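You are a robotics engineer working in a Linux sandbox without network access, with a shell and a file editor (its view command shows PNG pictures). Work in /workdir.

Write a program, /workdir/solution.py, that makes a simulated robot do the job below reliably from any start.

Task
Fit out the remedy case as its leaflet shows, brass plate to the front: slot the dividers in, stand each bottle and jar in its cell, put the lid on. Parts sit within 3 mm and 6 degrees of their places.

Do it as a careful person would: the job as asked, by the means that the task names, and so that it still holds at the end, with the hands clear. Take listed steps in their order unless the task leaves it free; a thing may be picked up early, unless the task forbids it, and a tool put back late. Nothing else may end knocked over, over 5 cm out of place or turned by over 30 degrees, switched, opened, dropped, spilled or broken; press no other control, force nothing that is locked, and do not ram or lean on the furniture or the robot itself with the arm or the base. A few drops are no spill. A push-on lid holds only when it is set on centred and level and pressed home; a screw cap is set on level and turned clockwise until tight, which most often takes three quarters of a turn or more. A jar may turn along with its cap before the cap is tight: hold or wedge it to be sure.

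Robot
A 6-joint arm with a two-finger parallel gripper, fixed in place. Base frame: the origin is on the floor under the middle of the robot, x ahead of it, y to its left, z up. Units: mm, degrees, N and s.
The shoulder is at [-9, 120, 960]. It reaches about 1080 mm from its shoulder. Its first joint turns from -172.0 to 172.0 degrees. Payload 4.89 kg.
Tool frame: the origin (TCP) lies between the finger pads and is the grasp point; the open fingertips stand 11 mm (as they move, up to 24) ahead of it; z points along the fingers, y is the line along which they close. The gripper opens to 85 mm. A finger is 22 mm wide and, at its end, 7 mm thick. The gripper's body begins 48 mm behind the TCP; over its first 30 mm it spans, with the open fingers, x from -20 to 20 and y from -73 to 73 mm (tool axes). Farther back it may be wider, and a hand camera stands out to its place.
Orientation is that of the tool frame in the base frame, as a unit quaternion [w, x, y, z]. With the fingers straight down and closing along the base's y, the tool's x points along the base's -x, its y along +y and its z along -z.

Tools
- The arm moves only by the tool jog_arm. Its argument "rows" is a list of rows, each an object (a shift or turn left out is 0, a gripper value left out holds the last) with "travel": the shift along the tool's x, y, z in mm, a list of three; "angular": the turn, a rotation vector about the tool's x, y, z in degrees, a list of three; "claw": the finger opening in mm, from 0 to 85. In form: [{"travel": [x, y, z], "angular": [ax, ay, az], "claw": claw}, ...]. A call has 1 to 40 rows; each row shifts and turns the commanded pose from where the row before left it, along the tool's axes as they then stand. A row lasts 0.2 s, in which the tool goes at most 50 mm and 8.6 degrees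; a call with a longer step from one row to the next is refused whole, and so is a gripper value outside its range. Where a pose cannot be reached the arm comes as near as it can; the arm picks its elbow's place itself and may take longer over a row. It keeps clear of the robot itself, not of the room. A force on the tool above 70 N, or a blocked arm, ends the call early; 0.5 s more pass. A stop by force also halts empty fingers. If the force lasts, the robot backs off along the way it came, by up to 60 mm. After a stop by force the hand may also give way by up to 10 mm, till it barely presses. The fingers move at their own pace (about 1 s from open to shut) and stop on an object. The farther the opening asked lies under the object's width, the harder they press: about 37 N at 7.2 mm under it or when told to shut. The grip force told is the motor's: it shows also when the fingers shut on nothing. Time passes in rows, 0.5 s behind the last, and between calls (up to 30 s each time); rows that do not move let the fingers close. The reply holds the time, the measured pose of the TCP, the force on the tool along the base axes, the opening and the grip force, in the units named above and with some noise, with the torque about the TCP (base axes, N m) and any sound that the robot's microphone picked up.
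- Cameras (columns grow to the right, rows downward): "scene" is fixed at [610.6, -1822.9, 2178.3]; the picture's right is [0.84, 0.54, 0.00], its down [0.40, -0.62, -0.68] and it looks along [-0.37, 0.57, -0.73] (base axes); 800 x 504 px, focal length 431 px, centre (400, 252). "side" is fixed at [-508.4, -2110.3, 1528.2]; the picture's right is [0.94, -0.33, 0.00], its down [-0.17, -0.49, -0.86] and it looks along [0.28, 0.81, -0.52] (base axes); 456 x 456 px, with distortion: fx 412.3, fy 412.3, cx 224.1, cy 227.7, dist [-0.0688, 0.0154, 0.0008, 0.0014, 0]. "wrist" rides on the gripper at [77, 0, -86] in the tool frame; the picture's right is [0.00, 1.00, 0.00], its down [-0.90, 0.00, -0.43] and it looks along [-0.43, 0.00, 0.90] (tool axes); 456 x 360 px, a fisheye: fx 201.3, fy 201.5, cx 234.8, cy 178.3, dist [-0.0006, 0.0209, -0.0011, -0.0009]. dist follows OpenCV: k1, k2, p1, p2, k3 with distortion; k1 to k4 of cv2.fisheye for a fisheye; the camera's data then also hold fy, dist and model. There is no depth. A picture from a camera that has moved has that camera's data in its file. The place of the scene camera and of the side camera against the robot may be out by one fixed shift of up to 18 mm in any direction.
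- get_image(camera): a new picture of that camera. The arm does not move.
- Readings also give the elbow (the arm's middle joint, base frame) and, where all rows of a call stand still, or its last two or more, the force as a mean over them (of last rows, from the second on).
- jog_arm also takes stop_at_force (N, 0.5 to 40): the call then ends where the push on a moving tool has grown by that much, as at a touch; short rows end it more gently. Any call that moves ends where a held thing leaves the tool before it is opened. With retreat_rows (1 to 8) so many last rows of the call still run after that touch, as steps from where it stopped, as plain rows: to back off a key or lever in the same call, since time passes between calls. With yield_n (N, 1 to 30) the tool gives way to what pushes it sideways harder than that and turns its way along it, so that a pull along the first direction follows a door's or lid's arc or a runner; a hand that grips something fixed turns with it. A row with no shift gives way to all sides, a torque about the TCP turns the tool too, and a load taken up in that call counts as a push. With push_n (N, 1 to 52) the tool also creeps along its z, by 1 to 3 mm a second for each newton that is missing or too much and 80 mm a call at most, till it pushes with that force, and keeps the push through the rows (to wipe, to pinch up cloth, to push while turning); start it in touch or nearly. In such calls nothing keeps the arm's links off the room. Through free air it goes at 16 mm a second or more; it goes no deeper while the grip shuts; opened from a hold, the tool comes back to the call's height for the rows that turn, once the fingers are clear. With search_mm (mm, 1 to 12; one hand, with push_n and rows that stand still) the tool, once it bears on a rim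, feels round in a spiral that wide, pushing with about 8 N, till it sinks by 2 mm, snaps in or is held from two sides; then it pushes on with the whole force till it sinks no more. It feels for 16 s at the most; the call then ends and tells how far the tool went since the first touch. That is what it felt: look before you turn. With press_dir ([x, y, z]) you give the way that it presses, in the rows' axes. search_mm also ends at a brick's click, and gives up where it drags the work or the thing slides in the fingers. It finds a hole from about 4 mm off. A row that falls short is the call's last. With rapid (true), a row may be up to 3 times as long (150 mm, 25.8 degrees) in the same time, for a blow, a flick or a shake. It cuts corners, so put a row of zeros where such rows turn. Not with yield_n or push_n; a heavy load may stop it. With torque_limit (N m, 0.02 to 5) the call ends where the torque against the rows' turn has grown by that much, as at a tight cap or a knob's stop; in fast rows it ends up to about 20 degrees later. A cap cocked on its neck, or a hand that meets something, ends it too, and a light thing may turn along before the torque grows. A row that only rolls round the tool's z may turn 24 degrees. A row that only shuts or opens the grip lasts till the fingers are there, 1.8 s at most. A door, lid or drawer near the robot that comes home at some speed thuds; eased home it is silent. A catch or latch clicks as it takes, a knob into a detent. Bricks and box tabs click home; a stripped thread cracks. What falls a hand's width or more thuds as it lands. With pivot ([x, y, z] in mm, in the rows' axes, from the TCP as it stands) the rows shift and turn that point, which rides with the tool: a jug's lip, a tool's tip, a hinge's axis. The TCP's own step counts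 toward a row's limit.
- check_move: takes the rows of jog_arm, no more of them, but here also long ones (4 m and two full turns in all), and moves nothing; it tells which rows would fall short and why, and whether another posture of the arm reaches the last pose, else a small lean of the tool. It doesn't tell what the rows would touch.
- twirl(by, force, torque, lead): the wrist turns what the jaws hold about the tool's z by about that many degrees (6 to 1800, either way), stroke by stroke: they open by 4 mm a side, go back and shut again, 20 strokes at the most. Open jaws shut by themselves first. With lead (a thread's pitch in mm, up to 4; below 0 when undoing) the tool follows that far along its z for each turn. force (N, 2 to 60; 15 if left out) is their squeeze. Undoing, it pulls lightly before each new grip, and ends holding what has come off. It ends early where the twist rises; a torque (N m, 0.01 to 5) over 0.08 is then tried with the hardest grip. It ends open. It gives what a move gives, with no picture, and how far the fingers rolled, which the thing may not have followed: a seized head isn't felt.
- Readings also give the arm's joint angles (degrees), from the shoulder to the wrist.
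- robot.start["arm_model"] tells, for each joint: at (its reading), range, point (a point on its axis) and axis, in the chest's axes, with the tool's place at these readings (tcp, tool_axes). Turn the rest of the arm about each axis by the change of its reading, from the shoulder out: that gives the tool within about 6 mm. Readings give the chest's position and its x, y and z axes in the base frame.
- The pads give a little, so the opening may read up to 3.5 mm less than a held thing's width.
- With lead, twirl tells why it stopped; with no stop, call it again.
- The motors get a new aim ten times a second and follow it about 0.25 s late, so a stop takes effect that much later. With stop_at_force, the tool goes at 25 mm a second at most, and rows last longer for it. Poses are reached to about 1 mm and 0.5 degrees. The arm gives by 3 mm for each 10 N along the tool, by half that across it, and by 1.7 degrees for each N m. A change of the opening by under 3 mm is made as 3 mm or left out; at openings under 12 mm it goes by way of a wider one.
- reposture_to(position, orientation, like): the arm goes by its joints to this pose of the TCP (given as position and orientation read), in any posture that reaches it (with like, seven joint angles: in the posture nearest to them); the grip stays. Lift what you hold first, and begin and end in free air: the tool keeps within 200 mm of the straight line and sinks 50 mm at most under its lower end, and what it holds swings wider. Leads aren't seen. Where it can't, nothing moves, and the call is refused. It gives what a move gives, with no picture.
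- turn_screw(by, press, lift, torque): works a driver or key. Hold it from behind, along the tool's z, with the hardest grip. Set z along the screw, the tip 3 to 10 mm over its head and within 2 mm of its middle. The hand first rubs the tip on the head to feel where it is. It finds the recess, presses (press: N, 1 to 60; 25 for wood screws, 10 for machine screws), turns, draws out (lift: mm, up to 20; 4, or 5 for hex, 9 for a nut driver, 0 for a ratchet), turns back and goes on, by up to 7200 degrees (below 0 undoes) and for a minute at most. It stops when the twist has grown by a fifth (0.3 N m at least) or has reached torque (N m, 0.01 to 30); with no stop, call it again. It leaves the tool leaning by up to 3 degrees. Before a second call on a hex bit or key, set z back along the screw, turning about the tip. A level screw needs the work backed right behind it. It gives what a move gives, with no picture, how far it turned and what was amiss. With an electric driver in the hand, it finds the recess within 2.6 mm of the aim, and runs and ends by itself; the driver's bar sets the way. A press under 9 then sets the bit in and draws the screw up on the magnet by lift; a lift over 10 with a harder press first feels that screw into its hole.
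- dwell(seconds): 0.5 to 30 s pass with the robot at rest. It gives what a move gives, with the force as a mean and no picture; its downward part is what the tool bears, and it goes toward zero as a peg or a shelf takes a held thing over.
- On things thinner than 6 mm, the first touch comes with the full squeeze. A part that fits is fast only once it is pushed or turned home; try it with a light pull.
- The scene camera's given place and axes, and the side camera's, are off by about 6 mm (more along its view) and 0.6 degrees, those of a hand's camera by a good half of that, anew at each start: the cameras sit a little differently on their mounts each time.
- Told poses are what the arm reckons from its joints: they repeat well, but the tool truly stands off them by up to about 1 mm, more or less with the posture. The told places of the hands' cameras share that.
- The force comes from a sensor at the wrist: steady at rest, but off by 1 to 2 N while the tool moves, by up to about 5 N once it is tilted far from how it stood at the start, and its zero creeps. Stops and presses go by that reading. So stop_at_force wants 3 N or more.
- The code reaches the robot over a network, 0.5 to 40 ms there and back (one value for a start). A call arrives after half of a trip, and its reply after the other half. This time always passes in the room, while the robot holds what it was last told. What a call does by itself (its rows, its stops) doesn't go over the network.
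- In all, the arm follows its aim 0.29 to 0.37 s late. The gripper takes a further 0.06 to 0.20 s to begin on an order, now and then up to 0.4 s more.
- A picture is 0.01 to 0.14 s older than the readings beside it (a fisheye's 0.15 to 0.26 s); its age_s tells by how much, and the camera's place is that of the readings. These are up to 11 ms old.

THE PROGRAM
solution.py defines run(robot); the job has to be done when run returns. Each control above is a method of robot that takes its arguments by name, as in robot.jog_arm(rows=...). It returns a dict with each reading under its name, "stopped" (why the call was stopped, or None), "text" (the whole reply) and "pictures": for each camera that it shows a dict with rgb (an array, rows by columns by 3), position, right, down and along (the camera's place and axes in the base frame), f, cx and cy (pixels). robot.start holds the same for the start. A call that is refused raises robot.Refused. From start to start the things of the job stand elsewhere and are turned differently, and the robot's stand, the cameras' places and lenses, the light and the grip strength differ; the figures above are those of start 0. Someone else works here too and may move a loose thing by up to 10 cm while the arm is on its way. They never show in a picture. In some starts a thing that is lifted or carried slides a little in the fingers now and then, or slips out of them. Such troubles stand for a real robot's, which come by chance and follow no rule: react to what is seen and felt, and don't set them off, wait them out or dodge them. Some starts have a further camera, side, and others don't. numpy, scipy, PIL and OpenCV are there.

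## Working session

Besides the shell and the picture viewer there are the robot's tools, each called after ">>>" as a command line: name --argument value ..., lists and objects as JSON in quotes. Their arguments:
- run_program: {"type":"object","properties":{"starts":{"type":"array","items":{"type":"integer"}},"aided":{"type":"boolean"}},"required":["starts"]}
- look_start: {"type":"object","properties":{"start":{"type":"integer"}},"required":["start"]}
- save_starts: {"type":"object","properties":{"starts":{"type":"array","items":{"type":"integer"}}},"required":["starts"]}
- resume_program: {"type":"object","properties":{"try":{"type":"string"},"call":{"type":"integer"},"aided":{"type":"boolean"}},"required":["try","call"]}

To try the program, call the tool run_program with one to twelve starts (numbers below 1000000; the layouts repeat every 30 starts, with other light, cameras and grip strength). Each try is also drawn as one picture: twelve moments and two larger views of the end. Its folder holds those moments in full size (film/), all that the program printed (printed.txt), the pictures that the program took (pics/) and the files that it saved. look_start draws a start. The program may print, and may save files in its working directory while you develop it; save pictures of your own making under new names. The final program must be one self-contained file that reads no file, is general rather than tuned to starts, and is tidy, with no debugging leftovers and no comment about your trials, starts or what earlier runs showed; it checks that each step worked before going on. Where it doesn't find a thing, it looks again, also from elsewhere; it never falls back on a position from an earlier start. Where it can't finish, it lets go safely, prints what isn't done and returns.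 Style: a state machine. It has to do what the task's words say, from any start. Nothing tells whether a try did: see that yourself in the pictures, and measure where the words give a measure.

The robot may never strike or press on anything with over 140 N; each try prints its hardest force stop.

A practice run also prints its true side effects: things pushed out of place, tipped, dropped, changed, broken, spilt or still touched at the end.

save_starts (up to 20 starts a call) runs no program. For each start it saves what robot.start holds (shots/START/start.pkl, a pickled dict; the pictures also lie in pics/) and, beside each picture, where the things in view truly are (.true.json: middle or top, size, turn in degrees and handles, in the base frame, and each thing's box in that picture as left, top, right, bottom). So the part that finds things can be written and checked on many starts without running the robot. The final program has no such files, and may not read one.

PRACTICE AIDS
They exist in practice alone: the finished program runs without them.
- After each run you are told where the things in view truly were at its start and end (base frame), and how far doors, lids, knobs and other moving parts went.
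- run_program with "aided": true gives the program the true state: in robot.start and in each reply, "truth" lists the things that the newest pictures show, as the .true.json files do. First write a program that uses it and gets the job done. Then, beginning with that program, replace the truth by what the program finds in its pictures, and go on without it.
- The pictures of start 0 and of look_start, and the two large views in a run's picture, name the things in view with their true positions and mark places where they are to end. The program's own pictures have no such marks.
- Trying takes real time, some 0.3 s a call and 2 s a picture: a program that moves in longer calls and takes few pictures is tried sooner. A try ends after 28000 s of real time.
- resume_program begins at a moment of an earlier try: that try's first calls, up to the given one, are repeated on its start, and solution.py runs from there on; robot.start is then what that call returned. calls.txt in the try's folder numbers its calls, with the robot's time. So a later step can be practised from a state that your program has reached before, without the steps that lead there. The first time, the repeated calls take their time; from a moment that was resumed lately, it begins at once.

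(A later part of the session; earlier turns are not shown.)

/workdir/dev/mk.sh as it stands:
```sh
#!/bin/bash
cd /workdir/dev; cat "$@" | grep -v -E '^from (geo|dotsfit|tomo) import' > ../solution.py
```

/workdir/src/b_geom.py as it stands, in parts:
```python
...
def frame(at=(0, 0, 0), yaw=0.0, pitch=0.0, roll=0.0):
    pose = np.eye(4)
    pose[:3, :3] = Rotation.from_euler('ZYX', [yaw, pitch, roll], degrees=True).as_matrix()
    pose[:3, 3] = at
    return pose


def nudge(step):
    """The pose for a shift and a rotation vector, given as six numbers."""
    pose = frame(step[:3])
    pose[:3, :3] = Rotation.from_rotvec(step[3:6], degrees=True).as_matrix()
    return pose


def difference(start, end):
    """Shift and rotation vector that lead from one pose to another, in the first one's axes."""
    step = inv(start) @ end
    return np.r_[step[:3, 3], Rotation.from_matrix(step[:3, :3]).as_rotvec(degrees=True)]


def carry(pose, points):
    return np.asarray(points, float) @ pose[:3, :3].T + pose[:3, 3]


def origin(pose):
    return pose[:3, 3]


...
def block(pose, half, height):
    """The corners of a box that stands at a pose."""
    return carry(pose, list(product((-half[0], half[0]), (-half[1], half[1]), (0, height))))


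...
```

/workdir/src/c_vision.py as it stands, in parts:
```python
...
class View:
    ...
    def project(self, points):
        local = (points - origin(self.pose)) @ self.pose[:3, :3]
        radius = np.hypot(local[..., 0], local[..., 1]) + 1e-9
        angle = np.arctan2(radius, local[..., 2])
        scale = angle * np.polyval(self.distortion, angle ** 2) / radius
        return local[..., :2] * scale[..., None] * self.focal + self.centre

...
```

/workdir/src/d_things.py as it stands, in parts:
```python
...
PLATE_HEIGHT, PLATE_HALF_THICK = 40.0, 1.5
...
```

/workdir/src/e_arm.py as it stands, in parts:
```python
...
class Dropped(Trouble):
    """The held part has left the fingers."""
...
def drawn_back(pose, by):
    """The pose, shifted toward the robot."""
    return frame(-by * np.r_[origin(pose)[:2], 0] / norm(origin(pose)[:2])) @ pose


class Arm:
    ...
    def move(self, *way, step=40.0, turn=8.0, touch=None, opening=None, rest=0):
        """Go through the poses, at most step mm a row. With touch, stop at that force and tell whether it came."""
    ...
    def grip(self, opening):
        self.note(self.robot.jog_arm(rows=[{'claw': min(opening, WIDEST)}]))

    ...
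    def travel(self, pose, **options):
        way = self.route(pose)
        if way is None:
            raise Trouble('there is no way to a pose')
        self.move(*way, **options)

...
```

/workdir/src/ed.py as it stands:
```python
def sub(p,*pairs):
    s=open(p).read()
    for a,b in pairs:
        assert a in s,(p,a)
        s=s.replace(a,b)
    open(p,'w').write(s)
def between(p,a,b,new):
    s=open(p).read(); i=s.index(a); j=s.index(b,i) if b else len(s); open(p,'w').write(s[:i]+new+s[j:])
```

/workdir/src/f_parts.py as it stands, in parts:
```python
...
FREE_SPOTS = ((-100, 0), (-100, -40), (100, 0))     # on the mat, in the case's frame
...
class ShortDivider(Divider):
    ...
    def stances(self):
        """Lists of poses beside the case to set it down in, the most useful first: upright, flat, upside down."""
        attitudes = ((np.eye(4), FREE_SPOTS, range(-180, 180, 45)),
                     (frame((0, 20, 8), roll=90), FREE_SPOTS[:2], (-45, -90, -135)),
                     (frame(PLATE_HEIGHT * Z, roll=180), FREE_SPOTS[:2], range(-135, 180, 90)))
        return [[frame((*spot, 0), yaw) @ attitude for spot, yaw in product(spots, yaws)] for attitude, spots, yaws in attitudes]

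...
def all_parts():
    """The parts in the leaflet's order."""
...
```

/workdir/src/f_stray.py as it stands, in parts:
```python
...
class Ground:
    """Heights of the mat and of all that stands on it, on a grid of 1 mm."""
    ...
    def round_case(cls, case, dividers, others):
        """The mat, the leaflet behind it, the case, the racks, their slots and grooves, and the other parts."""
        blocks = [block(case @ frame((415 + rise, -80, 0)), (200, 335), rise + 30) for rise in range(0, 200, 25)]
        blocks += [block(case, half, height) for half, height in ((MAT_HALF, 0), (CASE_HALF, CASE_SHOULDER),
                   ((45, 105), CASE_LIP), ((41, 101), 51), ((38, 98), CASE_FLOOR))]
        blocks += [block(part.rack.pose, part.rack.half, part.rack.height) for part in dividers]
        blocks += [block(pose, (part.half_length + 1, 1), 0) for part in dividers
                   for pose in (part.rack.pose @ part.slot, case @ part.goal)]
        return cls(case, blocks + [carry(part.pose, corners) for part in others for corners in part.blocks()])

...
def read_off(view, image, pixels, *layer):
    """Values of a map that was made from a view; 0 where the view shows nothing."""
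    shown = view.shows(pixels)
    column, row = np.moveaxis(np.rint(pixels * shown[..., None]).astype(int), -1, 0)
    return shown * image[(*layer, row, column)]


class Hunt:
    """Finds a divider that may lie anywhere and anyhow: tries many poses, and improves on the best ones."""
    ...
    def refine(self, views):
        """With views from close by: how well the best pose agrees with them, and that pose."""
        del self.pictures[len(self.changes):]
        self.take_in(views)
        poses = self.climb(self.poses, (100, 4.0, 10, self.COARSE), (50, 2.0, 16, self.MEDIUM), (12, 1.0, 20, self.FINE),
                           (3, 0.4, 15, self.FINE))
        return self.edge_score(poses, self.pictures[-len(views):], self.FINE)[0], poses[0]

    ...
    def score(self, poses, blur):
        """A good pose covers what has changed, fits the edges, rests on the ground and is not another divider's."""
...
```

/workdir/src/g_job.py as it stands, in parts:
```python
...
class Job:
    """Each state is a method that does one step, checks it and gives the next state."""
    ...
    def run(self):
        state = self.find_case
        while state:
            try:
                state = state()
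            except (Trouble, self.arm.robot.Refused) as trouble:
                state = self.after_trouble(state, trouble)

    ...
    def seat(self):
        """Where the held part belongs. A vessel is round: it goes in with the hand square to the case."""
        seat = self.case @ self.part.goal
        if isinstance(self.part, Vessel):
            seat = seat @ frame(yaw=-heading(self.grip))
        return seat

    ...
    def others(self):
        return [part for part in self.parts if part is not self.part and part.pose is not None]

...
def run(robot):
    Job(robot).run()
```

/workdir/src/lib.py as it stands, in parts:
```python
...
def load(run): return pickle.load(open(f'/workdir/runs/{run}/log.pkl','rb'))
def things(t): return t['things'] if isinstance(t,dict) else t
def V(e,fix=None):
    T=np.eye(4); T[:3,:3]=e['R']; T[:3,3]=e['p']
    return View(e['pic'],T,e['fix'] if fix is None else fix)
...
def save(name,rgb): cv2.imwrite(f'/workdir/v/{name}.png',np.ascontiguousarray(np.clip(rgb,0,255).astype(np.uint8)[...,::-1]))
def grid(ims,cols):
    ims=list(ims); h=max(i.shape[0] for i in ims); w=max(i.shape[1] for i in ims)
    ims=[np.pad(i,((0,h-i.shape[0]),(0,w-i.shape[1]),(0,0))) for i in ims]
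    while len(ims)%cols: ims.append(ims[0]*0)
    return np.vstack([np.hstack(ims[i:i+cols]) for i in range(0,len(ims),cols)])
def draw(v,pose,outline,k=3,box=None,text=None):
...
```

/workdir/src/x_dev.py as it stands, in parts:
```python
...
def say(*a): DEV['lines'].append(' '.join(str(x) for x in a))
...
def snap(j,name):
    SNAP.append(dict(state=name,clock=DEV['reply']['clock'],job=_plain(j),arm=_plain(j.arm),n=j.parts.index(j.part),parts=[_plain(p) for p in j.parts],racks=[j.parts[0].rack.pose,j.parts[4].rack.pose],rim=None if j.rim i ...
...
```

```bash
cd /workdir/src; python - <<'EOF'
from ed import *
sub('f_stray.py',("frame((415 + rise, -80, 0)), (200, 335), rise + 30)","frame((430 + rise, -80, 0)), (200, 335), rise + 40)"))
between('f_parts.py','        attitudes = ((np.eye(4)','        return [[frame((*spot','''        flat, any_yaw = frame((0, 20, 8), roll=90), range(-180, 180, 45)
        attitudes = ((np.eye(4), FREE_SPOTS, any_yaw), (flat, FREE_SPOTS[:2], (-45, -90, -135)), (flat, FREE_SPOTS, any_yaw),
                     (frame(PLATE_HEIGHT * Z, roll=180), FREE_SPOTS[:2], (-90, 90)))
''')
sub('f_parts.py',('''Lists of poses beside the case to set it down in, the most useful first: upright, flat, upside down."""''','''Lists of poses to set it down in, the most useful first: upright, flat with its top to the front, others."""'''))
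EOF
OMP_NUM_THREADS=1 python t_f3.py 8 9 18 36
cat > x_drop.py <<'EOF'
# ---- harness: my own drops, to practise the recovery
KINDS=['rack','rack','rackroll','wayroll','way','case','none']
_ins=Job.insert; DONE=set()
def _insert(j):
    arm,part=j.arm,j.part
    if part.name in DONE: return _ins(j)
    DONE.add(part.name); rng=np.random.default_rng(int(abs(j.case[0,3]*1000))%100000+len(DONE))
    kind=rng.choice(KINDS if isinstance(part,ShortDivider) else ['rack','rackroll','wayroll','case'])
    if kind=='none': return _ins(j)
    home=part.rack.pose@part.slot; roll=rng.choice([-1,1])*rng.uniform(10,20)*('roll' in kind)
    if 'rack' in kind: pose=drawn_back(home,rng.uniform(0,14))@frame((rng.uniform(-3,3),rng.uniform(-3,3),rng.uniform(35,90)),rng.uniform(-2,2),rng.uniform(-8,8),roll)
    elif 'way' in kind: pose=home@nudge(difference(home,j.seat())*rng.uniform(.1,.6))@frame(pitch=rng.uniform(-10,10),roll=roll)
    else: pose=j.seat()@frame((rng.uniform(-3,15),rng.uniform(-4,15),0),0,rng.uniform(-10,10))
    try:
        arm.travel(pose@j.grip)
        if 'rack' in kind: arm.move(pose@j.grip,step=10)
    except Trouble as e: say('harness',e)
    say('DROP',kind); arm.grip(30.0); arm.move(arm.aim,rest=4)
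    raise Dropped('harness')
Job.insert=_insert
_np=Job.next_part
Job.next_part=lambda j: j.report if j.parts[4].done else _np(j)
EOF
cat > rec.py <<'EOF'
import sys,glob,re
for f in sorted(glob.glob(f'/workdir/runs/{sys.argv[1]}*/dev.txt')):
    print('==',f.split('/')[3]); o=''
    for l in open(f).read().split('\n'):
        l=re.sub(r'\[ +','[',re.sub(' +',' ',l)).replace('. ',' ').replace('.]',']').strip()
        if l.startswith('DROP'): print(o); o=l+' '+name
        elif l.startswith(('found','plan')): o+='\n   '+l
        elif l.startswith('refine'): o+=' '+' '.join(l.split()[1:3])
        elif l.startswith('!') and 'harness' not in l and not ('MOVED long' in l): o+='\n   '+l[:110]
        elif l.split()[:1] and l.split()[0] in('draw_out','release','give_up','press','search'): o+=' >'+l.split()[0]+'@'+l.split()[-1]
        elif l.startswith('insert'): name=l[7:]
    print(o)
EOF
./mk.sh x_dev.py x_drop.py; rm -f ../runs/01[0-7]*/log.pkl.bak; df -h /workdir | tail -1
```

```text
8 long  [172. 251.  -4.] normal 20.0 kind drag w 0.0 0.0 at [ 0. -2. 20.] cost 0.0 lean 20 20 twist 30 37 [188. 251.  -4.] 10.0 2.5s
9 long  [176. 254.  -3.] normal 20.0 kind drag w 0.0 0.0 at [ 0.  2. 20.] cost 0.0 lean 20 20 twist 28 28 [192. 254.  -3.] 0.0 1.4s
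18 short [ 34. 167.  10.] normal 32.0 kind 2 w 81.0 85.0 at [-0. -1. 11.] cost 3.8 lean 13 45 twist 72 45 [100.   0.   8.] 95.0 2.1s
36 long  [166. 252.  -2.] normal 28.0 kind drag w 0.0 0.0 at [ 0.  2. 20.] cost 2.0 lean 8 8 twist 23 26 [198. 316.  -2.] 0.0 14.2s
/dev/vda        252G  3.4G   78G   5% /
```

>>> run_program --starts '[100,101,102,103]' --aided true

```text
start 100: the program ran to its end; ended at 456 s after 398 calls; force stops 0; side effects: none; picture: runs/019_start100/film.png
truly, at the start (base frame, mm): short divider middle [555.0, 624.0, 775.0], turned -76.0 degrees; short divider middle [565.0, 585.0, 775.0], turned -76.0 degrees; short divider middle [575.0, 546.0, 775.0], turned -76.0 degrees; short divider middle [584.0, 508.0, 775.0], turned -76.0 degrees; long divider middle [660.0, 589.0, 775.0], turned -76.0 degrees; hawthorn tincture bottle middle [525.0, 132.0, 791.0], turned -76.0 degrees; valerian tincture bottle middle [429.0, 530.0, 791.0], turned -76.0 degrees; arnica tincture bottle middle [622.0, 32.0, 791.0], turned -76.0 degrees; thyme tincture bottle middle [505.0, 456.0, 791.0], turned -76.0 degrees; yarrow tincture bottle middle [574.0, -42.0, 791.0], turned -76.0 degrees; corked violet jar middle [407.0, 618.0, 792.0], turned -76.0 degrees; corked marigold jar middle [642.0, -25.0, 792.0], turned -76.0 degrees; corked sage jar middle [544.0, 75.0, 792.0], turned -76.0 degrees; corked rose jar middle [440.0, 466.0, 792.0], turned -76.0 degrees; corked linden jar middle [600.0, 120.0, 792.0], turned -76.0 degrees; case lid middle [747.0, 90.0, 796.0], turned -76.0 degrees
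truly, at the end (base frame, mm): short divider middle [555.0, 624.0, 775.0], turned -76.0 degrees; short divider middle [565.0, 585.0, 775.0], turned -76.0 degrees; short divider middle [575.0, 547.0, 775.0], turned -76.0 degrees; short divider middle [485.0, 299.0, 754.0], turned 36.0 degrees; long divider middle [660.0, 588.0, 775.0], turned -76.0 degrees; hawthorn tincture bottle middle [525.0, 131.0, 791.0], turned -76.0 degrees; valerian tincture bottle middle [429.0, 530.0, 791.0], turned -76.0 degrees; arnica tincture bottle middle [622.0, 32.0, 791.0], turned -76.0 degrees; thyme tincture bottle middle [505.0, 456.0, 791.0], turned -76.0 degrees; yarrow tincture bottle middle [574.0, -42.0, 791.0], turned -76.0 degrees; corked violet jar middle [407.0, 617.0, 792.0], turned -76.0 degrees; corked marigold jar middle [642.0, -25.0, 792.0], turned -76.0 degrees; corked sage jar middle [545.0, 74.0, 792.0], turned -76.0 degrees; corked rose jar middle [440.0, 466.0, 792.0], turned -76.0 degrees; corked linden jar middle [600.0, 119.0, 792.0], turned -76.0 degrees; case lid middle [747.0, 90.0, 796.0], turned -76.0 degrees
short divider 1: harness
short divider 1: the fingers shut to 43 mm
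short divider 1: the fingers shut to 44 mm
short divider 1: the fingers shut to 43 mm
short divider 1: the fingers shut to 43 mm
short divider 1: out of reach, approached as far as the arm can
short divider 1: out of reach, approached as far as the arm can
short divider 1: out of reach, approached as far as the arm can
short divider 1: out of reach, approached as far as the arm can
short divider 1: out of reach, approached as far as the arm can
Not done: short divider 1, short divider 2, short divider 3, short divider 4, long divider, hawthorn bottle, valerian bottle, arnica bottle, thyme bottle, yarrow bottle, violet jar, marigold jar, sage jar, rose jar, linden jar, lid

start 101: the program ran to its end; ended at 882 s after 716 calls; force stops 0; side effects: none; picture: runs/019_start101/film.png
truly, at the start (base frame, mm): short divider middle [613.0, 557.0, 775.0], turned -78.0 degrees; short divider middle [622.0, 517.0, 775.0], turned -78.0 degrees; short divider middle [630.0, 478.0, 775.0], turned -78.0 degrees; short divider middle [639.0, 439.0, 775.0], turned -78.0 degrees; long divider middle [717.0, 518.0, 775.0], turned -78.0 degrees; hawthorn tincture bottle middle [586.0, 59.0, 791.0], turned -105.0 degrees; valerian tincture bottle middle [484.0, 467.0, 791.0], turned -78.0 degrees; arnica tincture bottle middle [651.0, -39.0, 791.0], turned -144.0 degrees; thyme tincture bottle middle [557.0, 391.0, 791.0], turned -78.0 degrees; yarrow tincture bottle middle [610.0, -109.0, 791.0], turned -78.0 degrees; corked violet jar middle [467.0, 531.0, 792.0], turned -142.0 degrees; corked marigold jar middle [667.0, -115.0, 792.0], turned 29.0 degrees; corked sage jar middle [580.0, -10.0, 792.0], turned 141.0 degrees; corked rose jar middle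 [493.0, 403.0, 792.0], turned -78.0 degrees; corked linden jar middle [641.0, 51.0, 792.0], turned -78.0 degrees; case lid middle [787.0, 16.0, 796.0], turned -78.0 degrees
truly, at the end (base frame, mm): short divider middle [632.0, 305.0, 782.0], turned -78.0 degrees; short divider middle [640.0, 266.0, 782.0], turned -79.0 degrees; short divider middle [648.0, 227.0, 782.0], turned -78.0 degrees; short divider middle [657.0, 188.0, 782.0], turned -78.0 degrees; long divider middle [644.0, 246.0, 782.0], turned 102.0 degrees; hawthorn tincture bottle middle [586.0, 60.0, 791.0], turned -105.0 degrees; valerian tincture bottle middle [484.0, 467.0, 791.0], turned -78.0 degrees; arnica tincture bottle middle [651.0, -39.0, 791.0], turned -144.0 degrees; thyme tincture bottle middle [557.0, 391.0, 791.0], turned -78.0 degrees; yarrow tincture bottle middle [610.0, -109.0, 791.0], turned -78.0 degrees; corked violet jar middle [467.0, 531.0, 792.0], turned -142.0 degrees; corked marigold jar middle [667.0, -115.0, 792.0], turned 29.0 degrees; corked sage jar middle [580.0, -10.0, 792.0], turned 141.0 degrees; corked rose jar middle [493.0, 403.0, 792.0], turned -78.0 degrees; corked linden jar middle [641.0, 51.0, 792.0], turned -78.0 degrees; case lid middle [787.0, 16.0, 796.0], turned -78.0 degrees
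short divider 1: harness
short divider 2: harness
short divider 2: the fingers shut to 31 mm
short divider 3: harness
long divider: harness
Not done: hawthorn bottle, valerian bottle, arnica bottle, thyme bottle, yarrow bottle, violet jar, marigold jar, sage jar, rose jar, linden jar, lid

start 102: the program ran to its end; ended at 283 s after 338 calls; force stops 0; side effects: none; picture: runs/019_start102/film.png
truly, at the start (base frame, mm): short divider middle [733.0, 331.0, 775.0], turned -91.0 degrees; short divider middle [732.0, 291.0, 775.0], turned -91.0 degrees; short divider middle [732.0, 251.0, 775.0], turned -91.0 degrees; short divider middle [731.0, 211.0, 775.0], turned -91.0 degrees; long divider middle [825.0, 269.0, 775.0], turned -91.0 degrees; hawthorn tincture bottle middle [576.0, -137.0, 791.0], turned -91.0 degrees; valerian tincture bottle middle [605.0, 268.0, 791.0], turned -123.0 degrees; arnica tincture bottle middle [644.0, -258.0, 791.0], turned -91.0 degrees; thyme tincture bottle middle [641.0, 172.0, 791.0], turned -45.0 degrees; yarrow tincture bottle middle [578.0, -317.0, 791.0], turned -91.0 degrees; corked violet jar middle [588.0, 363.0, 792.0], turned -91.0 degrees; corked marigold jar middle [648.0, -318.0, 792.0], turned -91.0 degrees; corked sage jar middle [580.0, -197.0, 792.0], turned -91.0 degrees; corked rose jar middle [581.0, 208.0, 792.0], turned -91.0 degrees; corked linden jar middle [645.0, -168.0, 792.0], turned -91.0 degrees; case lid middle [779.0, -235.0, 796.0], turned -91.0 degrees
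truly, at the end (base frame, mm): short divider middle [733.0, 331.0, 775.0], turned -91.0 degrees; short divider middle [732.0, 291.0, 775.0], turned -91.0 degrees; short divider middle [732.0, 253.0, 775.0], turned -91.0 degrees; short divider middle [592.0, -17.0, 754.0], turned -164.0 degrees; long divider middle [825.0, 269.0, 775.0], turned -91.0 degrees; hawthorn tincture bottle middle [576.0, -137.0, 791.0], turned -91.0 degrees; valerian tincture bottle middle [605.0, 268.0, 791.0], turned -123.0 degrees; arnica tincture bottle middle [644.0, -258.0, 791.0], turned -91.0 degrees; thyme tincture bottle middle [641.0, 172.0, 791.0], turned -45.0 degrees; yarrow tincture bottle middle [578.0, -317.0, 791.0], turned -91.0 degrees; corked violet jar middle [588.0, 363.0, 792.0], turned -91.0 degrees; corked marigold jar middle [648.0, -318.0, 792.0], turned -91.0 degrees; corked sage jar middle [580.0, -197.0, 792.0], turned -91.0 degrees; corked rose jar middle [581.0, 208.0, 792.0], turned -91.0 degrees; corked linden jar middle [645.0, -168.0, 792.0], turned -91.0 degrees; case lid middle [779.0, -235.0, 796.0], turned -91.0 degrees
short divider 1: harness
short divider 1: the fingers shut to 70 mm
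short divider 1: the fingers shut to 67 mm
short divider 1: no viewpoint is in reach
short divider 1: no viewpoint is in reach
short divider 1: no viewpoint is in reach
short divider 1: no viewpoint is in reach
short divider 1: no viewpoint is in reach
short divider 1: no viewpoint is in reach
Not done: short divider 1, short divider 2, short divider 3, short divider 4, long divider, hawthorn bottle, valerian bottle, arnica bottle, thyme bottle, yarrow bottle, violet jar, marigold jar, sage jar, rose jar, linden jar, lid

start 103: the program ran to its end; ended at 510 s after 538 calls; force stops 0; side effects: none; picture: runs/019_start103/film.png
truly, at the start (base frame, mm): short divider middle [838.0, 455.0, 775.0], turned -86.0 degrees; short divider middle [841.0, 416.0, 775.0], turned -86.0 degrees; short divider middle [844.0, 376.0, 775.0], turned -86.0 degrees; short divider middle [847.0, 336.0, 775.0], turned -86.0 degrees; long divider middle [935.0, 403.0, 775.0], turned -86.0 degrees; hawthorn tincture bottle middle [724.0, -25.0, 791.0], turned -86.0 degrees; valerian tincture bottle middle [698.0, 385.0, 791.0], turned -86.0 degrees; arnica tincture bottle middle [803.0, -139.0, 791.0], turned -86.0 degrees; thyme tincture bottle middle [760.0, 299.0, 791.0], turned -86.0 degrees; yarrow tincture bottle middle [743.0, -204.0, 791.0], turned -86.0 degrees; corked violet jar middle [691.0, 474.0, 792.0], turned -86.0 degrees; corked marigold jar middle [816.0, -215.0, 792.0], turned 71.0 degrees; corked sage jar middle [734.0, -84.0, 792.0], turned -86.0 degrees; corked rose jar middle [680.0, 330.0, 792.0], turned 128.0 degrees; corked linden jar middle [796.0, -49.0, 792.0], turned -86.0 degrees; case lid middle [936.0, -104.0, 796.0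], turned -86.0 degrees
truly, at the end (base frame, mm): short divider middle [818.0, 204.0, 782.0], turned -85.0 degrees; short divider middle [822.0, 164.0, 782.0], turned -85.0 degrees; short divider middle [826.0, 125.0, 782.0], turned -84.0 degrees; short divider middle [829.0, 85.0, 782.0], turned -85.0 degrees; long divider middle [824.0, 144.0, 782.0], turned 95.0 degrees; hawthorn tincture bottle middle [724.0, -25.0, 791.0], turned -86.0 degrees; valerian tincture bottle middle [698.0, 385.0, 791.0], turned -86.0 degrees; arnica tincture bottle middle [803.0, -139.0, 791.0], turned -86.0 degrees; thyme tincture bottle middle [760.0, 299.0, 791.0], turned -86.0 degrees; yarrow tincture bottle middle [743.0, -204.0, 791.0], turned -86.0 degrees; corked violet jar middle [691.0, 474.0, 792.0], turned -86.0 degrees; corked marigold jar middle [816.0, -215.0, 792.0], turned 71.0 degrees; corked sage jar middle [734.0, -84.0, 792.0], turned -86.0 degrees; corked rose jar middle [680.0, 330.0, 792.0], turned 128.0 degrees; corked linden jar middle [796.0, -49.0, 792.0], turned -86.0 degrees; case lid middle [936.0, -104.0, 796.0], turned -86.0 degrees
short divider 2: harness
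short divider 4: harness
long divider: harness
Not done: hawthorn bottle, valerian bottle, arnica bottle, thyme bottle, yarrow bottle, violet jar, marigold jar, sage jar, rose jar, linden jar, lid
```

```bash
cd /workdir/src; python rec.py 019; grep -n -B8 "shut to 43" ../runs/019_start100/dev.txt | head -12;  grep -n -B6 "shut to 70" ../runs/019_start102/dev.txt | head -12; tail -5 ../runs/019_start102/calls.txt | cut -c1-300
```

```text
== 019_start100

11-  ! trouble harness
12-start_over short divider 1 t 93.5
13-hunt short divider 1 t 95.4
14-   refine #32 0.28 true [-0.7 -1.   1.1] tilt 90
15-   found [ 28. 207.  16.] normal 0 up 90 true [-0.8 -1.1  0.9] tilt 90
16-fetch short divider 1 t 114.9
17-   plan w 40.0 52.0 at [-29.  -2.  20.] cost 1.8 lean 0 0 twist 27 116 to [-100.    0.    8.] up 0.0
18-   touch 4.0 short of aim [ 0.2 -1.   4.6] F [0.6 0.5 0.9]
19:  ! trouble the fingers shut to 43 mm
--
29-search short divider 1 t 194.0
30-   short [-7. 18.9 -7.7]  short [ 0.2 -0.2 -0.7]  short [-1.  1.2 -0.7]  short [-1.4 1.5 -0.7] 
25-   refine #42 0.30 true [  6.8   9.1 -24.9] tilt 8
26-   refine #46 0.26 true [ 0.2  1.3 -0.3] tilt 90
27-   found [ 29. 207.  13.] normal 0 up 90 true [  6.8   9.4 -24.8] tilt 8
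28-fetch short divider 1 t 188.6
29-   plan w 81.0 85.0 at [-0. -2. 20.] cost 2.0 lean 0 0 twist 73 1 to [-100.  -40.    8.] up 0.0
30-   touch 4.0 short of aim [ 0.1 -0.4  8. ] F [-0.8  0.1  2.4]
31:  ! trouble the fingers shut to 70 mm
334 282.1 s check_move
335 282.2 s check_move
336 282.2 s check_move
337 282.2 s check_move
338 283.0 s jog_armTraceback (most recent call last):
  File "/workdir/src/rec.py", line 6, in <module>
    if l.startswith('DROP'): print(o); o=l+' '+name
                                               ^^^^
NameError: name 'name' is not defined
```

```bash
cd /workdir/src; sed -i "s/elif l.startswith('insert'): name=l\[7:\]/elif l.startswith('pick'): name=l[5:]/" rec.py; python rec.py 019
```

```text
== 019_start100

DROP rack short divider 1 t 77.8 #32 0.28
   found [28 207 16] normal 0 up 90 true [-0.8 -1.1 0.9] tilt 90
   plan w 40.0 52.0 at [-29 -2 20] cost 1.8 lean 0 0 twist 27 116 to [-100 0 8] up 0.0
   ! trouble the fingers shut to 43 mm #40 0.25
   found [27 206 14] normal 0 up 90 true [-1.2 1 1.6] tilt 90
   plan w 40.0 52.0 at [-29 -2 20] cost 1.8 lean 0 0 twist 26 116 to [-100 0 8] up 0.0
   ! trouble the fingers shut to 44 mm >search@194.0 #54 0.20
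   found [27 206 16] normal 0 up 90 true [-1.1 -0.9 1.3] tilt 90
   plan w 40.0 52.0 at [-20 -2 20] cost 0.8 lean 0 0 twist 26 117 to [-100 0 8] up 0.0
   ! trouble the fingers shut to 43 mm #62 0.28
   found [27 207 16] normal 0 up 90 true [1 0.6 1.2] tilt 90
   plan w 40.0 52.0 at [-10 -2 20] cost 0.2 lean 0 0 twist 28 118 to [-100 0 8] up 0.0
   ! trouble the fingers shut to 43 mm #70 0.24
   found [27 206 14] normal 0 up 90 true [-0.4 1.4 0.9] tilt 90
   plan w 81.0 85.0 at [-0 -2 20] cost 2.0 lean 0 0 twist 118 12 to [-100 -40 8] up 0.0 #80 0.30 #84 0.24
   found [-102 -40 2] normal 10 up 100 true [-0.1 1.3 -0.9] tilt 90
   plan w 81.0 85.0 at [0 3 11] cost 3.9 lean 40 60 twist 42 127 to [-100 0 20] up 1.0
   ! Trouble t 450.4 in put_down from pick [-52 15.3 40.6] out of reach, approached as far as the arm can
   ! trouble out of reach, approached as far as the arm can
   ! Trouble t 452.0 in start_over from pick [-52 15.4 40.5] out of reach, approached as far as the arm can
   ! trouble out of reach, approached as far as the arm can
   ! Trouble t 453.7 in start_over from pick [-52 15.4 40.5] out of reach, approached as far as the arm can
   ! trouble out of reach, approached as far as the arm can
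   ! Trouble t 455.3 in start_over from pick [-52 15.4 40.5] out of reach, approached as far as the arm can
   ! trouble out of reach, approached as far as the arm can >give_up@455.3
   ! Trouble t 456.2 in give_up from pick [-52 15.4 40.5] out of reach, approached as far as the arm can
   ! trouble out of reach, approached as far as the arm can
== 019_start101

DROP way short divider 1 t 79.5 #32 0.37
   found [-16 75 54] normal 90 up 123 true [0.6 0.4 0.6] tilt 124
   plan w 3.2 20.0 at [18 0 22] cost 0.7 lean 63 60 twist 64 130 to [-100 -0 20] up 1.0 >release@185.3
DROP wayroll short divider 2 t 203.7 #47 0.34
   found [26 138 2] normal 0 up 90 true [0.4 1 0 ] tilt 90
   plan w 40.0 52.0 at [43 -2 20] cost 3.2 lean 0 0 twist 17 139 to [-100 -40 8] up 0.0
   ! trouble the fingers shut to 31 mm #55 0.34
   found [26 138 1] normal 0 up 90 true [0.7 0.7 -0.2] tilt 90
   plan w 40.0 52.0 at [43 -2 20] cost 3.2 lean 0 0 twist 18 139 to [-100 -40 8] up 0.0 #65 0.32 #69 0.23
   found [-102 -39 2] normal 0 up 90 true [-0.2 -1.1 -1 ] tilt 90
   plan w 81.0 85.0 at [0 3 11] cost 3.9 lean 30 60 twist 59 131 to [-100 -0 20] up 1.0 #79 0.35
   found [-98 -2 19] normal 89 up 1 true [-0.8 0.3 -0.5] tilt 0
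   plan w 3.2 20.0 at [0 0 16] cost 0.0 lean 1 0 twist 35 7 to [-100 -40 20] up 1.0 >release@504.4
DROP rack short divider 3 t 522.9 #94 0.33
   found [27 287 15] normal 0 up 90 true [-0.6 -0.2 1.7] tilt 90
   plan w 81.0 85.0 at [0 3 11] cost 3.9 lean 30 60 twist 120 147 to [-100 -40 20] up 1.0 #104 0.35
   found [-101 -39 19] normal 90 up 1 true [0.3 -0.1 -0.7] tilt 0
   plan w 3.2 20.0 at [0 0 16] cost 0.0 lean 1 0 twist 52 7 to [-100 -40 20] up 1.0 >release@691.7 >release@747.3
DROP case long divider t 769.7 #126 0.39
   found [13 -1 72] normal 89 up 2 true [-0.3 0 -0.8] tilt 2
   plan w 3.2 20.0 at [0 0 16] cost 0.0 lean 2 0 twist 81 79 to [-100 0 20] up 1.0 >release@873.0
== 019_start102

DROP rack short divider 1 t 77.9 #32 0.36
   found [35 208 16] normal 0 up 90 true [-0.3 1.3 0.7] tilt 90
   plan w 81.0 85.0 at [-0 -2 20] cost 2.0 lean 0 0 twist 108 1 to [-100 -40 8] up 0.0 #42 0.30 #46 0.26
   found [29 207 13] normal 0 up 90 true [6.8 9.4 -24.8] tilt 8
   plan w 81.0 85.0 at [-0 -2 20] cost 2.0 lean 0 0 twist 73 1 to [-100 -40 8] up 0.0
   ! trouble the fingers shut to 70 mm #54 0.29 #58 0.27
   found [28 207 13] normal 0 up 90 true [8 9.3 -24.9] tilt 8
   plan w 81.0 85.0 at [-0 -2 20] cost 2.0 lean 0 0 twist 73 1 to [-100 -40 8] up 0.0
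   ! trouble the fingers shut to 67 mm >search@267.4
   ! trouble no viewpoint is in reach >search@270.2
   ! trouble no viewpoint is in reach >search@272.9
   ! trouble no viewpoint is in reach >search@275.6
   ! trouble no viewpoint is in reach >search@278.4
   ! trouble no viewpoint is in reach >search@281.1
   ! trouble no viewpoint is in reach >give_up@281.9
== 019_start103
 >release@103.7
DROP way short divider 2 t 122.4 #39 0.36
   found [34 201 34] normal 89 up 1 true [1.4 0.6 -1.2] tilt 0
   plan w 3.2 20.0 at [0 0 16] cost 0.0 lean 1 0 twist 18 3 to [-100 -40 20] up 1.0 >release@209.3 >release@257.3
DROP wayroll short divider 4 t 274.9 #61 0.35
   found [26 187 28] normal 82 up 12 true [-1.8 0.7 0.2] tilt 12
   plan w 3.2 20.0 at [0 0 16] cost 0.0 lean 12 0 twist 20 2 to [-100 -40 20] up 1.0 >release@367.7
DROP case long divider t 387.3 #76 0.35
   found [-0 22 66] normal 89 up 9 true [0.1 0.1 -2.8] tilt 10
   plan w 3.2 20.0 at [0 0 16] cost 0.0 lean 9 0 twist 86 85 to [-100 0 20] up 1.0 >release@482.6 >press@490.1
```

```bash
cd /workdir/src; python - <<'EOF'
import pickle,glob
s=pickle.load(open(sorted(glob.glob('/workdir/shots/*/start.pkl'))[0],'rb'))
m=s['arm_model']
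print(m if not isinstance(m,dict) else {k:(v if k!='joints' else [(j['at'],j['range'],j['point'],j['axis']) for j in v]) for k,v in m.items()})
EOF
cat >> lib.py <<'EOF'
def hunts(run):
    """Replays: one entry for each hunt state of a run."""
    L=load(run); S=[s for s in pickle.load(open(f'/workdir/runs/{run}/snap.pkl','rb')) if s['state']=='hunt']; out=[]; rec=[]; i=0
    while i<len(L):
        e=L[i]
        if e['tag'].startswith('record'): rec=L[i:i+4]; i+=4; continue
        if e['tag'].startswith('hunt'):
            j=i+4
            while j<len(L) and L[j]['tag'].startswith('hunt') and norm(L[j]['p']-rec[0]['p'])>5: j+=1
            s=S[len(out)]; out.append(dict(run=run,i=i,name=e['tag'][5:],snap=s,case=s['job']['case'],record=rec,after=L[i:i+4],closes=[L[k:k+4] for k in range(i+4,j,4)])); i=j
        else: i+=1
    return out
def scene(d):
    S=d['snap']; case=d['case']; parts=all_parts(); n=[p.name for p in parts].index(d['name'])
    parts[0].rack.pose,parts[4].rack.pose=S['racks']
    for p,q in zip(parts,S['parts']): p.pose=q['pose']; p.done=q['done']; p.setbacks=q['setbacks']
    others=[p for k,p in enumerate(parts) if (k>n or p.done) and k!=n and p.pose is not None]
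    return parts[n],[p.pose for p in others],Ground.round_case(case,parts[:5],others)
def true_err(P,h,es):
    ts=[t for e in es for t in things(e['truth']) if ('short' if h<50 else 'long') in t['name']]
    t=min(ts,key=lambda t:norm(carry(P,20*Z)-t['centre'])); z=block(P,(h,1.5),40)[:,2]
    return np.r_[carry(P,20*Z)-t['centre'],z.min()-t['foot_top_z'][0],z.max()-t['foot_top_z'][1]]
EOF
cat > t_a.py <<'EOF'
exec(open('lib.py').read())
ims=[]
for run,ks in(('019_start102',(0,1)),('019_start100',(2,5))):
  Hs=hunts(run)
  for k in ks:
    d=Hs[k]; part,others,G=scene(d); H=Hunt(part,others,G,[V(e) for e in d['record']],[V(e) for e in d['after']])
    for cl in d['closes']:
        vs=[V(e) for e in cl]; q,P=H.refine(vs)
        ch=np.mean([read_off(v,m[H.FINE],v.project(carry(P,H.face))).mean() for v,m in H.changes])
        print(run,k,'edge %.2f total %.2f change %.2f'%(q,H.score(P[None],H.FINE)[0],ch),np.rint(true_err(P,part.half_length,cl)))
        ims+=[draw(v,P,H.edges,k=2,box=(110,110)) for v in vs[:2]]
        v,m=H.changes[2 if carry(inv(d['case']),origin(P))[1]>100 else 1]; ims.append(draw(v,P,H.edges[:1],k=2,box=(110,110))); v.rgb=np.dstack([m[H.FINE]*255+144]*3); ims.append(draw(v,P,H.edges,k=2,box=(110,110)))
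save('a',grid(ims,8))
EOF
OMP_NUM_THREADS=1 python t_a.py
```

```text
{'at': [29.89, -2.52, 0.0, 104.89, 102.36, 89.99, 29.86], 'range': [[-170.0, 170.0], [-95.0, 112.0], [0.0, 0.0], [2.0, 164.0], [-66.0, 273.0], [-170.0, 170.0], [-175.0, 175.0]], 'point': [[60.0, 0.0, 0.0], [-8.8, 119.6, 0.0], [-8.8, 119.6, 0.0], [40.3, -3.2, 424.6], [372.3, 187.6, 340.6], [309.0, 297.7, 340.6], [395.7, 347.5, 240.6]], 'axis': [[0.0, 0.0, 1.0], [-0.4983, 0.867, 0.0], [0.0, 0.0, 0.0], [-0.4983, 0.867, 0.0], [0.4983, -0.867, 0.0], [-0.867, -0.4983, 0.0001], [-0.0002, 0.0002, -1.0]], 'slides': [False, False, False, False, False, False, False], 'tcp': [395.6, 347.5, 98.6], 'tool_axes': [[-1.0, -0.0006, 0.0002], [-0.0006, 1.0, 0.0002], [-0.0002, 0.0002, -1.0]]}
019_start102 0 edge 0.36 total 0.37 change 0.10 [ 0. -1.  1.  0.  3.]
019_start102 1 edge 0.30 total 0.34 change 0.06 [ -7. -25.  -9.   9. -28.]
019_start102 1 edge 0.26 total 0.31 change 0.22 [-0. -0.  1. -1.  5.]
019_start100 2 edge 0.20 total 0.20 change 0.02 [-1. -2.  1. -1.  3.]
019_start100 5 edge 0.30 total 0.36 change 0.28 [-1. -0.  1. -2.  5.]
019_start100 5 edge 0.24 total 0.29 change 0.08 [ -1. -24. -10.   8. -28.]
```

View /workdir/v/a.png

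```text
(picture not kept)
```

```bash
cd /workdir; tail -14 runs/019_start100/calls.txt; cat > solution.py <<'EOF'
import numpy as np
from scipy.spatial.transform import Rotation
def run(robot):
    s=robot.start; R=Rotation.from_quat(np.roll(s['orientation'],-1)).as_matrix()
    print(s['position'],s['joint angles'],R.round(2).tolist())
    print(robot.check_move(rows=[{'travel':(R.T@[0,0,15]).tolist()}]*5)['text'][:900])
EOF
```

```text
385 432.3 s check_move
386 438.5 s jog_arm
387 442.9 s jog_arm
388 445.4 s jog_arm
389 446.5 s jog_arm
390 448.9 s jog_arm
391 450.4 s jog_arm
392 451.2 s jog_arm
393 452.0 s jog_arm
394 452.8 s jog_arm
395 453.7 s jog_arm
396 454.5 s jog_arm
397 455.3 s jog_arm
398 456.2 s jog_arm
```

>>> resume_program --try "019_start100" --call 393

```text
start 100: the program ran to its end; ended at 452 s after 1 calls; force stops 0; side effects: none; picture: runs/020_start100/film.png
truly, at the start (base frame, mm): short divider middle [555.0, 624.0, 775.0], turned -76.0 degrees; short divider middle [565.0, 585.0, 775.0], turned -76.0 degrees; short divider middle [575.0, 546.0, 775.0], turned -76.0 degrees; short divider middle [584.0, 508.0, 775.0], turned -76.0 degrees; long divider middle [660.0, 589.0, 775.0], turned -76.0 degrees; hawthorn tincture bottle middle [525.0, 132.0, 791.0], turned -76.0 degrees; valerian tincture bottle middle [429.0, 530.0, 791.0], turned -76.0 degrees; arnica tincture bottle middle [622.0, 32.0, 791.0], turned -76.0 degrees; thyme tincture bottle middle [505.0, 456.0, 791.0], turned -76.0 degrees; yarrow tincture bottle middle [574.0, -42.0, 791.0], turned -76.0 degrees; corked violet jar middle [407.0, 618.0, 792.0], turned -76.0 degrees; corked marigold jar middle [642.0, -25.0, 792.0], turned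 -76.0 degrees; corked sage jar middle [544.0, 75.0, 792.0], turned -76.0 degrees; corked rose jar middle [440.0, 466.0, 792.0], turned -76.0 degrees; corked linden jar middle [600.0, 120.0, 792.0], turned -76.0 degrees; case lid middle [747.0, 90.0, 796.0], turned -76.0 degrees
truly, at the end (base frame, mm): short divider middle [555.0, 624.0, 775.0], turned -76.0 degrees; short divider middle [565.0, 585.0, 775.0], turned -76.0 degrees; short divider middle [575.0, 547.0, 775.0], turned -76.0 degrees; short divider middle [485.0, 299.0, 754.0], turned 36.0 degrees; long divider middle [660.0, 588.0, 775.0], turned -76.0 degrees; hawthorn tincture bottle middle [525.0, 131.0, 791.0], turned -76.0 degrees; valerian tincture bottle middle [429.0, 530.0, 791.0], turned -76.0 degrees; arnica tincture bottle middle [622.0, 32.0, 791.0], turned -76.0 degrees; thyme tincture bottle middle [505.0, 456.0, 791.0], turned -76.0 degrees; yarrow tincture bottle middle [574.0, -42.0, 791.0], turned -76.0 degrees; corked violet jar middle [407.0, 617.0, 792.0], turned -76.0 degrees; corked marigold jar middle [642.0, -25.0, 792.0], turned -76.0 degrees; corked sage jar middle [545.0, 74.0, 792.0], turned -76.0 degrees; corked rose jar middle [440.0, 466.0, 792.0], turned -76.0 degrees; corked linden jar middle [600.0, 119.0, 792.0], turned -76.0 degrees; case lid middle [747.0, 90.0, 796.0], turned -76.0 degrees
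[454.7, 317.5, 833.1] [46.9, 37.4, 0.0, 126.9, 183.9, 148.1, -113.1] [[0.43, -0.52, 0.74], [-0.25, -0.86, -0.45], [0.87, 0.01, -0.5]]
would fall short: row 1, 2, 3, 4, 5 (row 1: the arm would meet the robot's body; short by 15.0 mm and 0.0 degrees; no clear posture reaches the last pose from here; it does with the tool turned by [6.0, -4.0, 13.0] degrees about the base axes)
```

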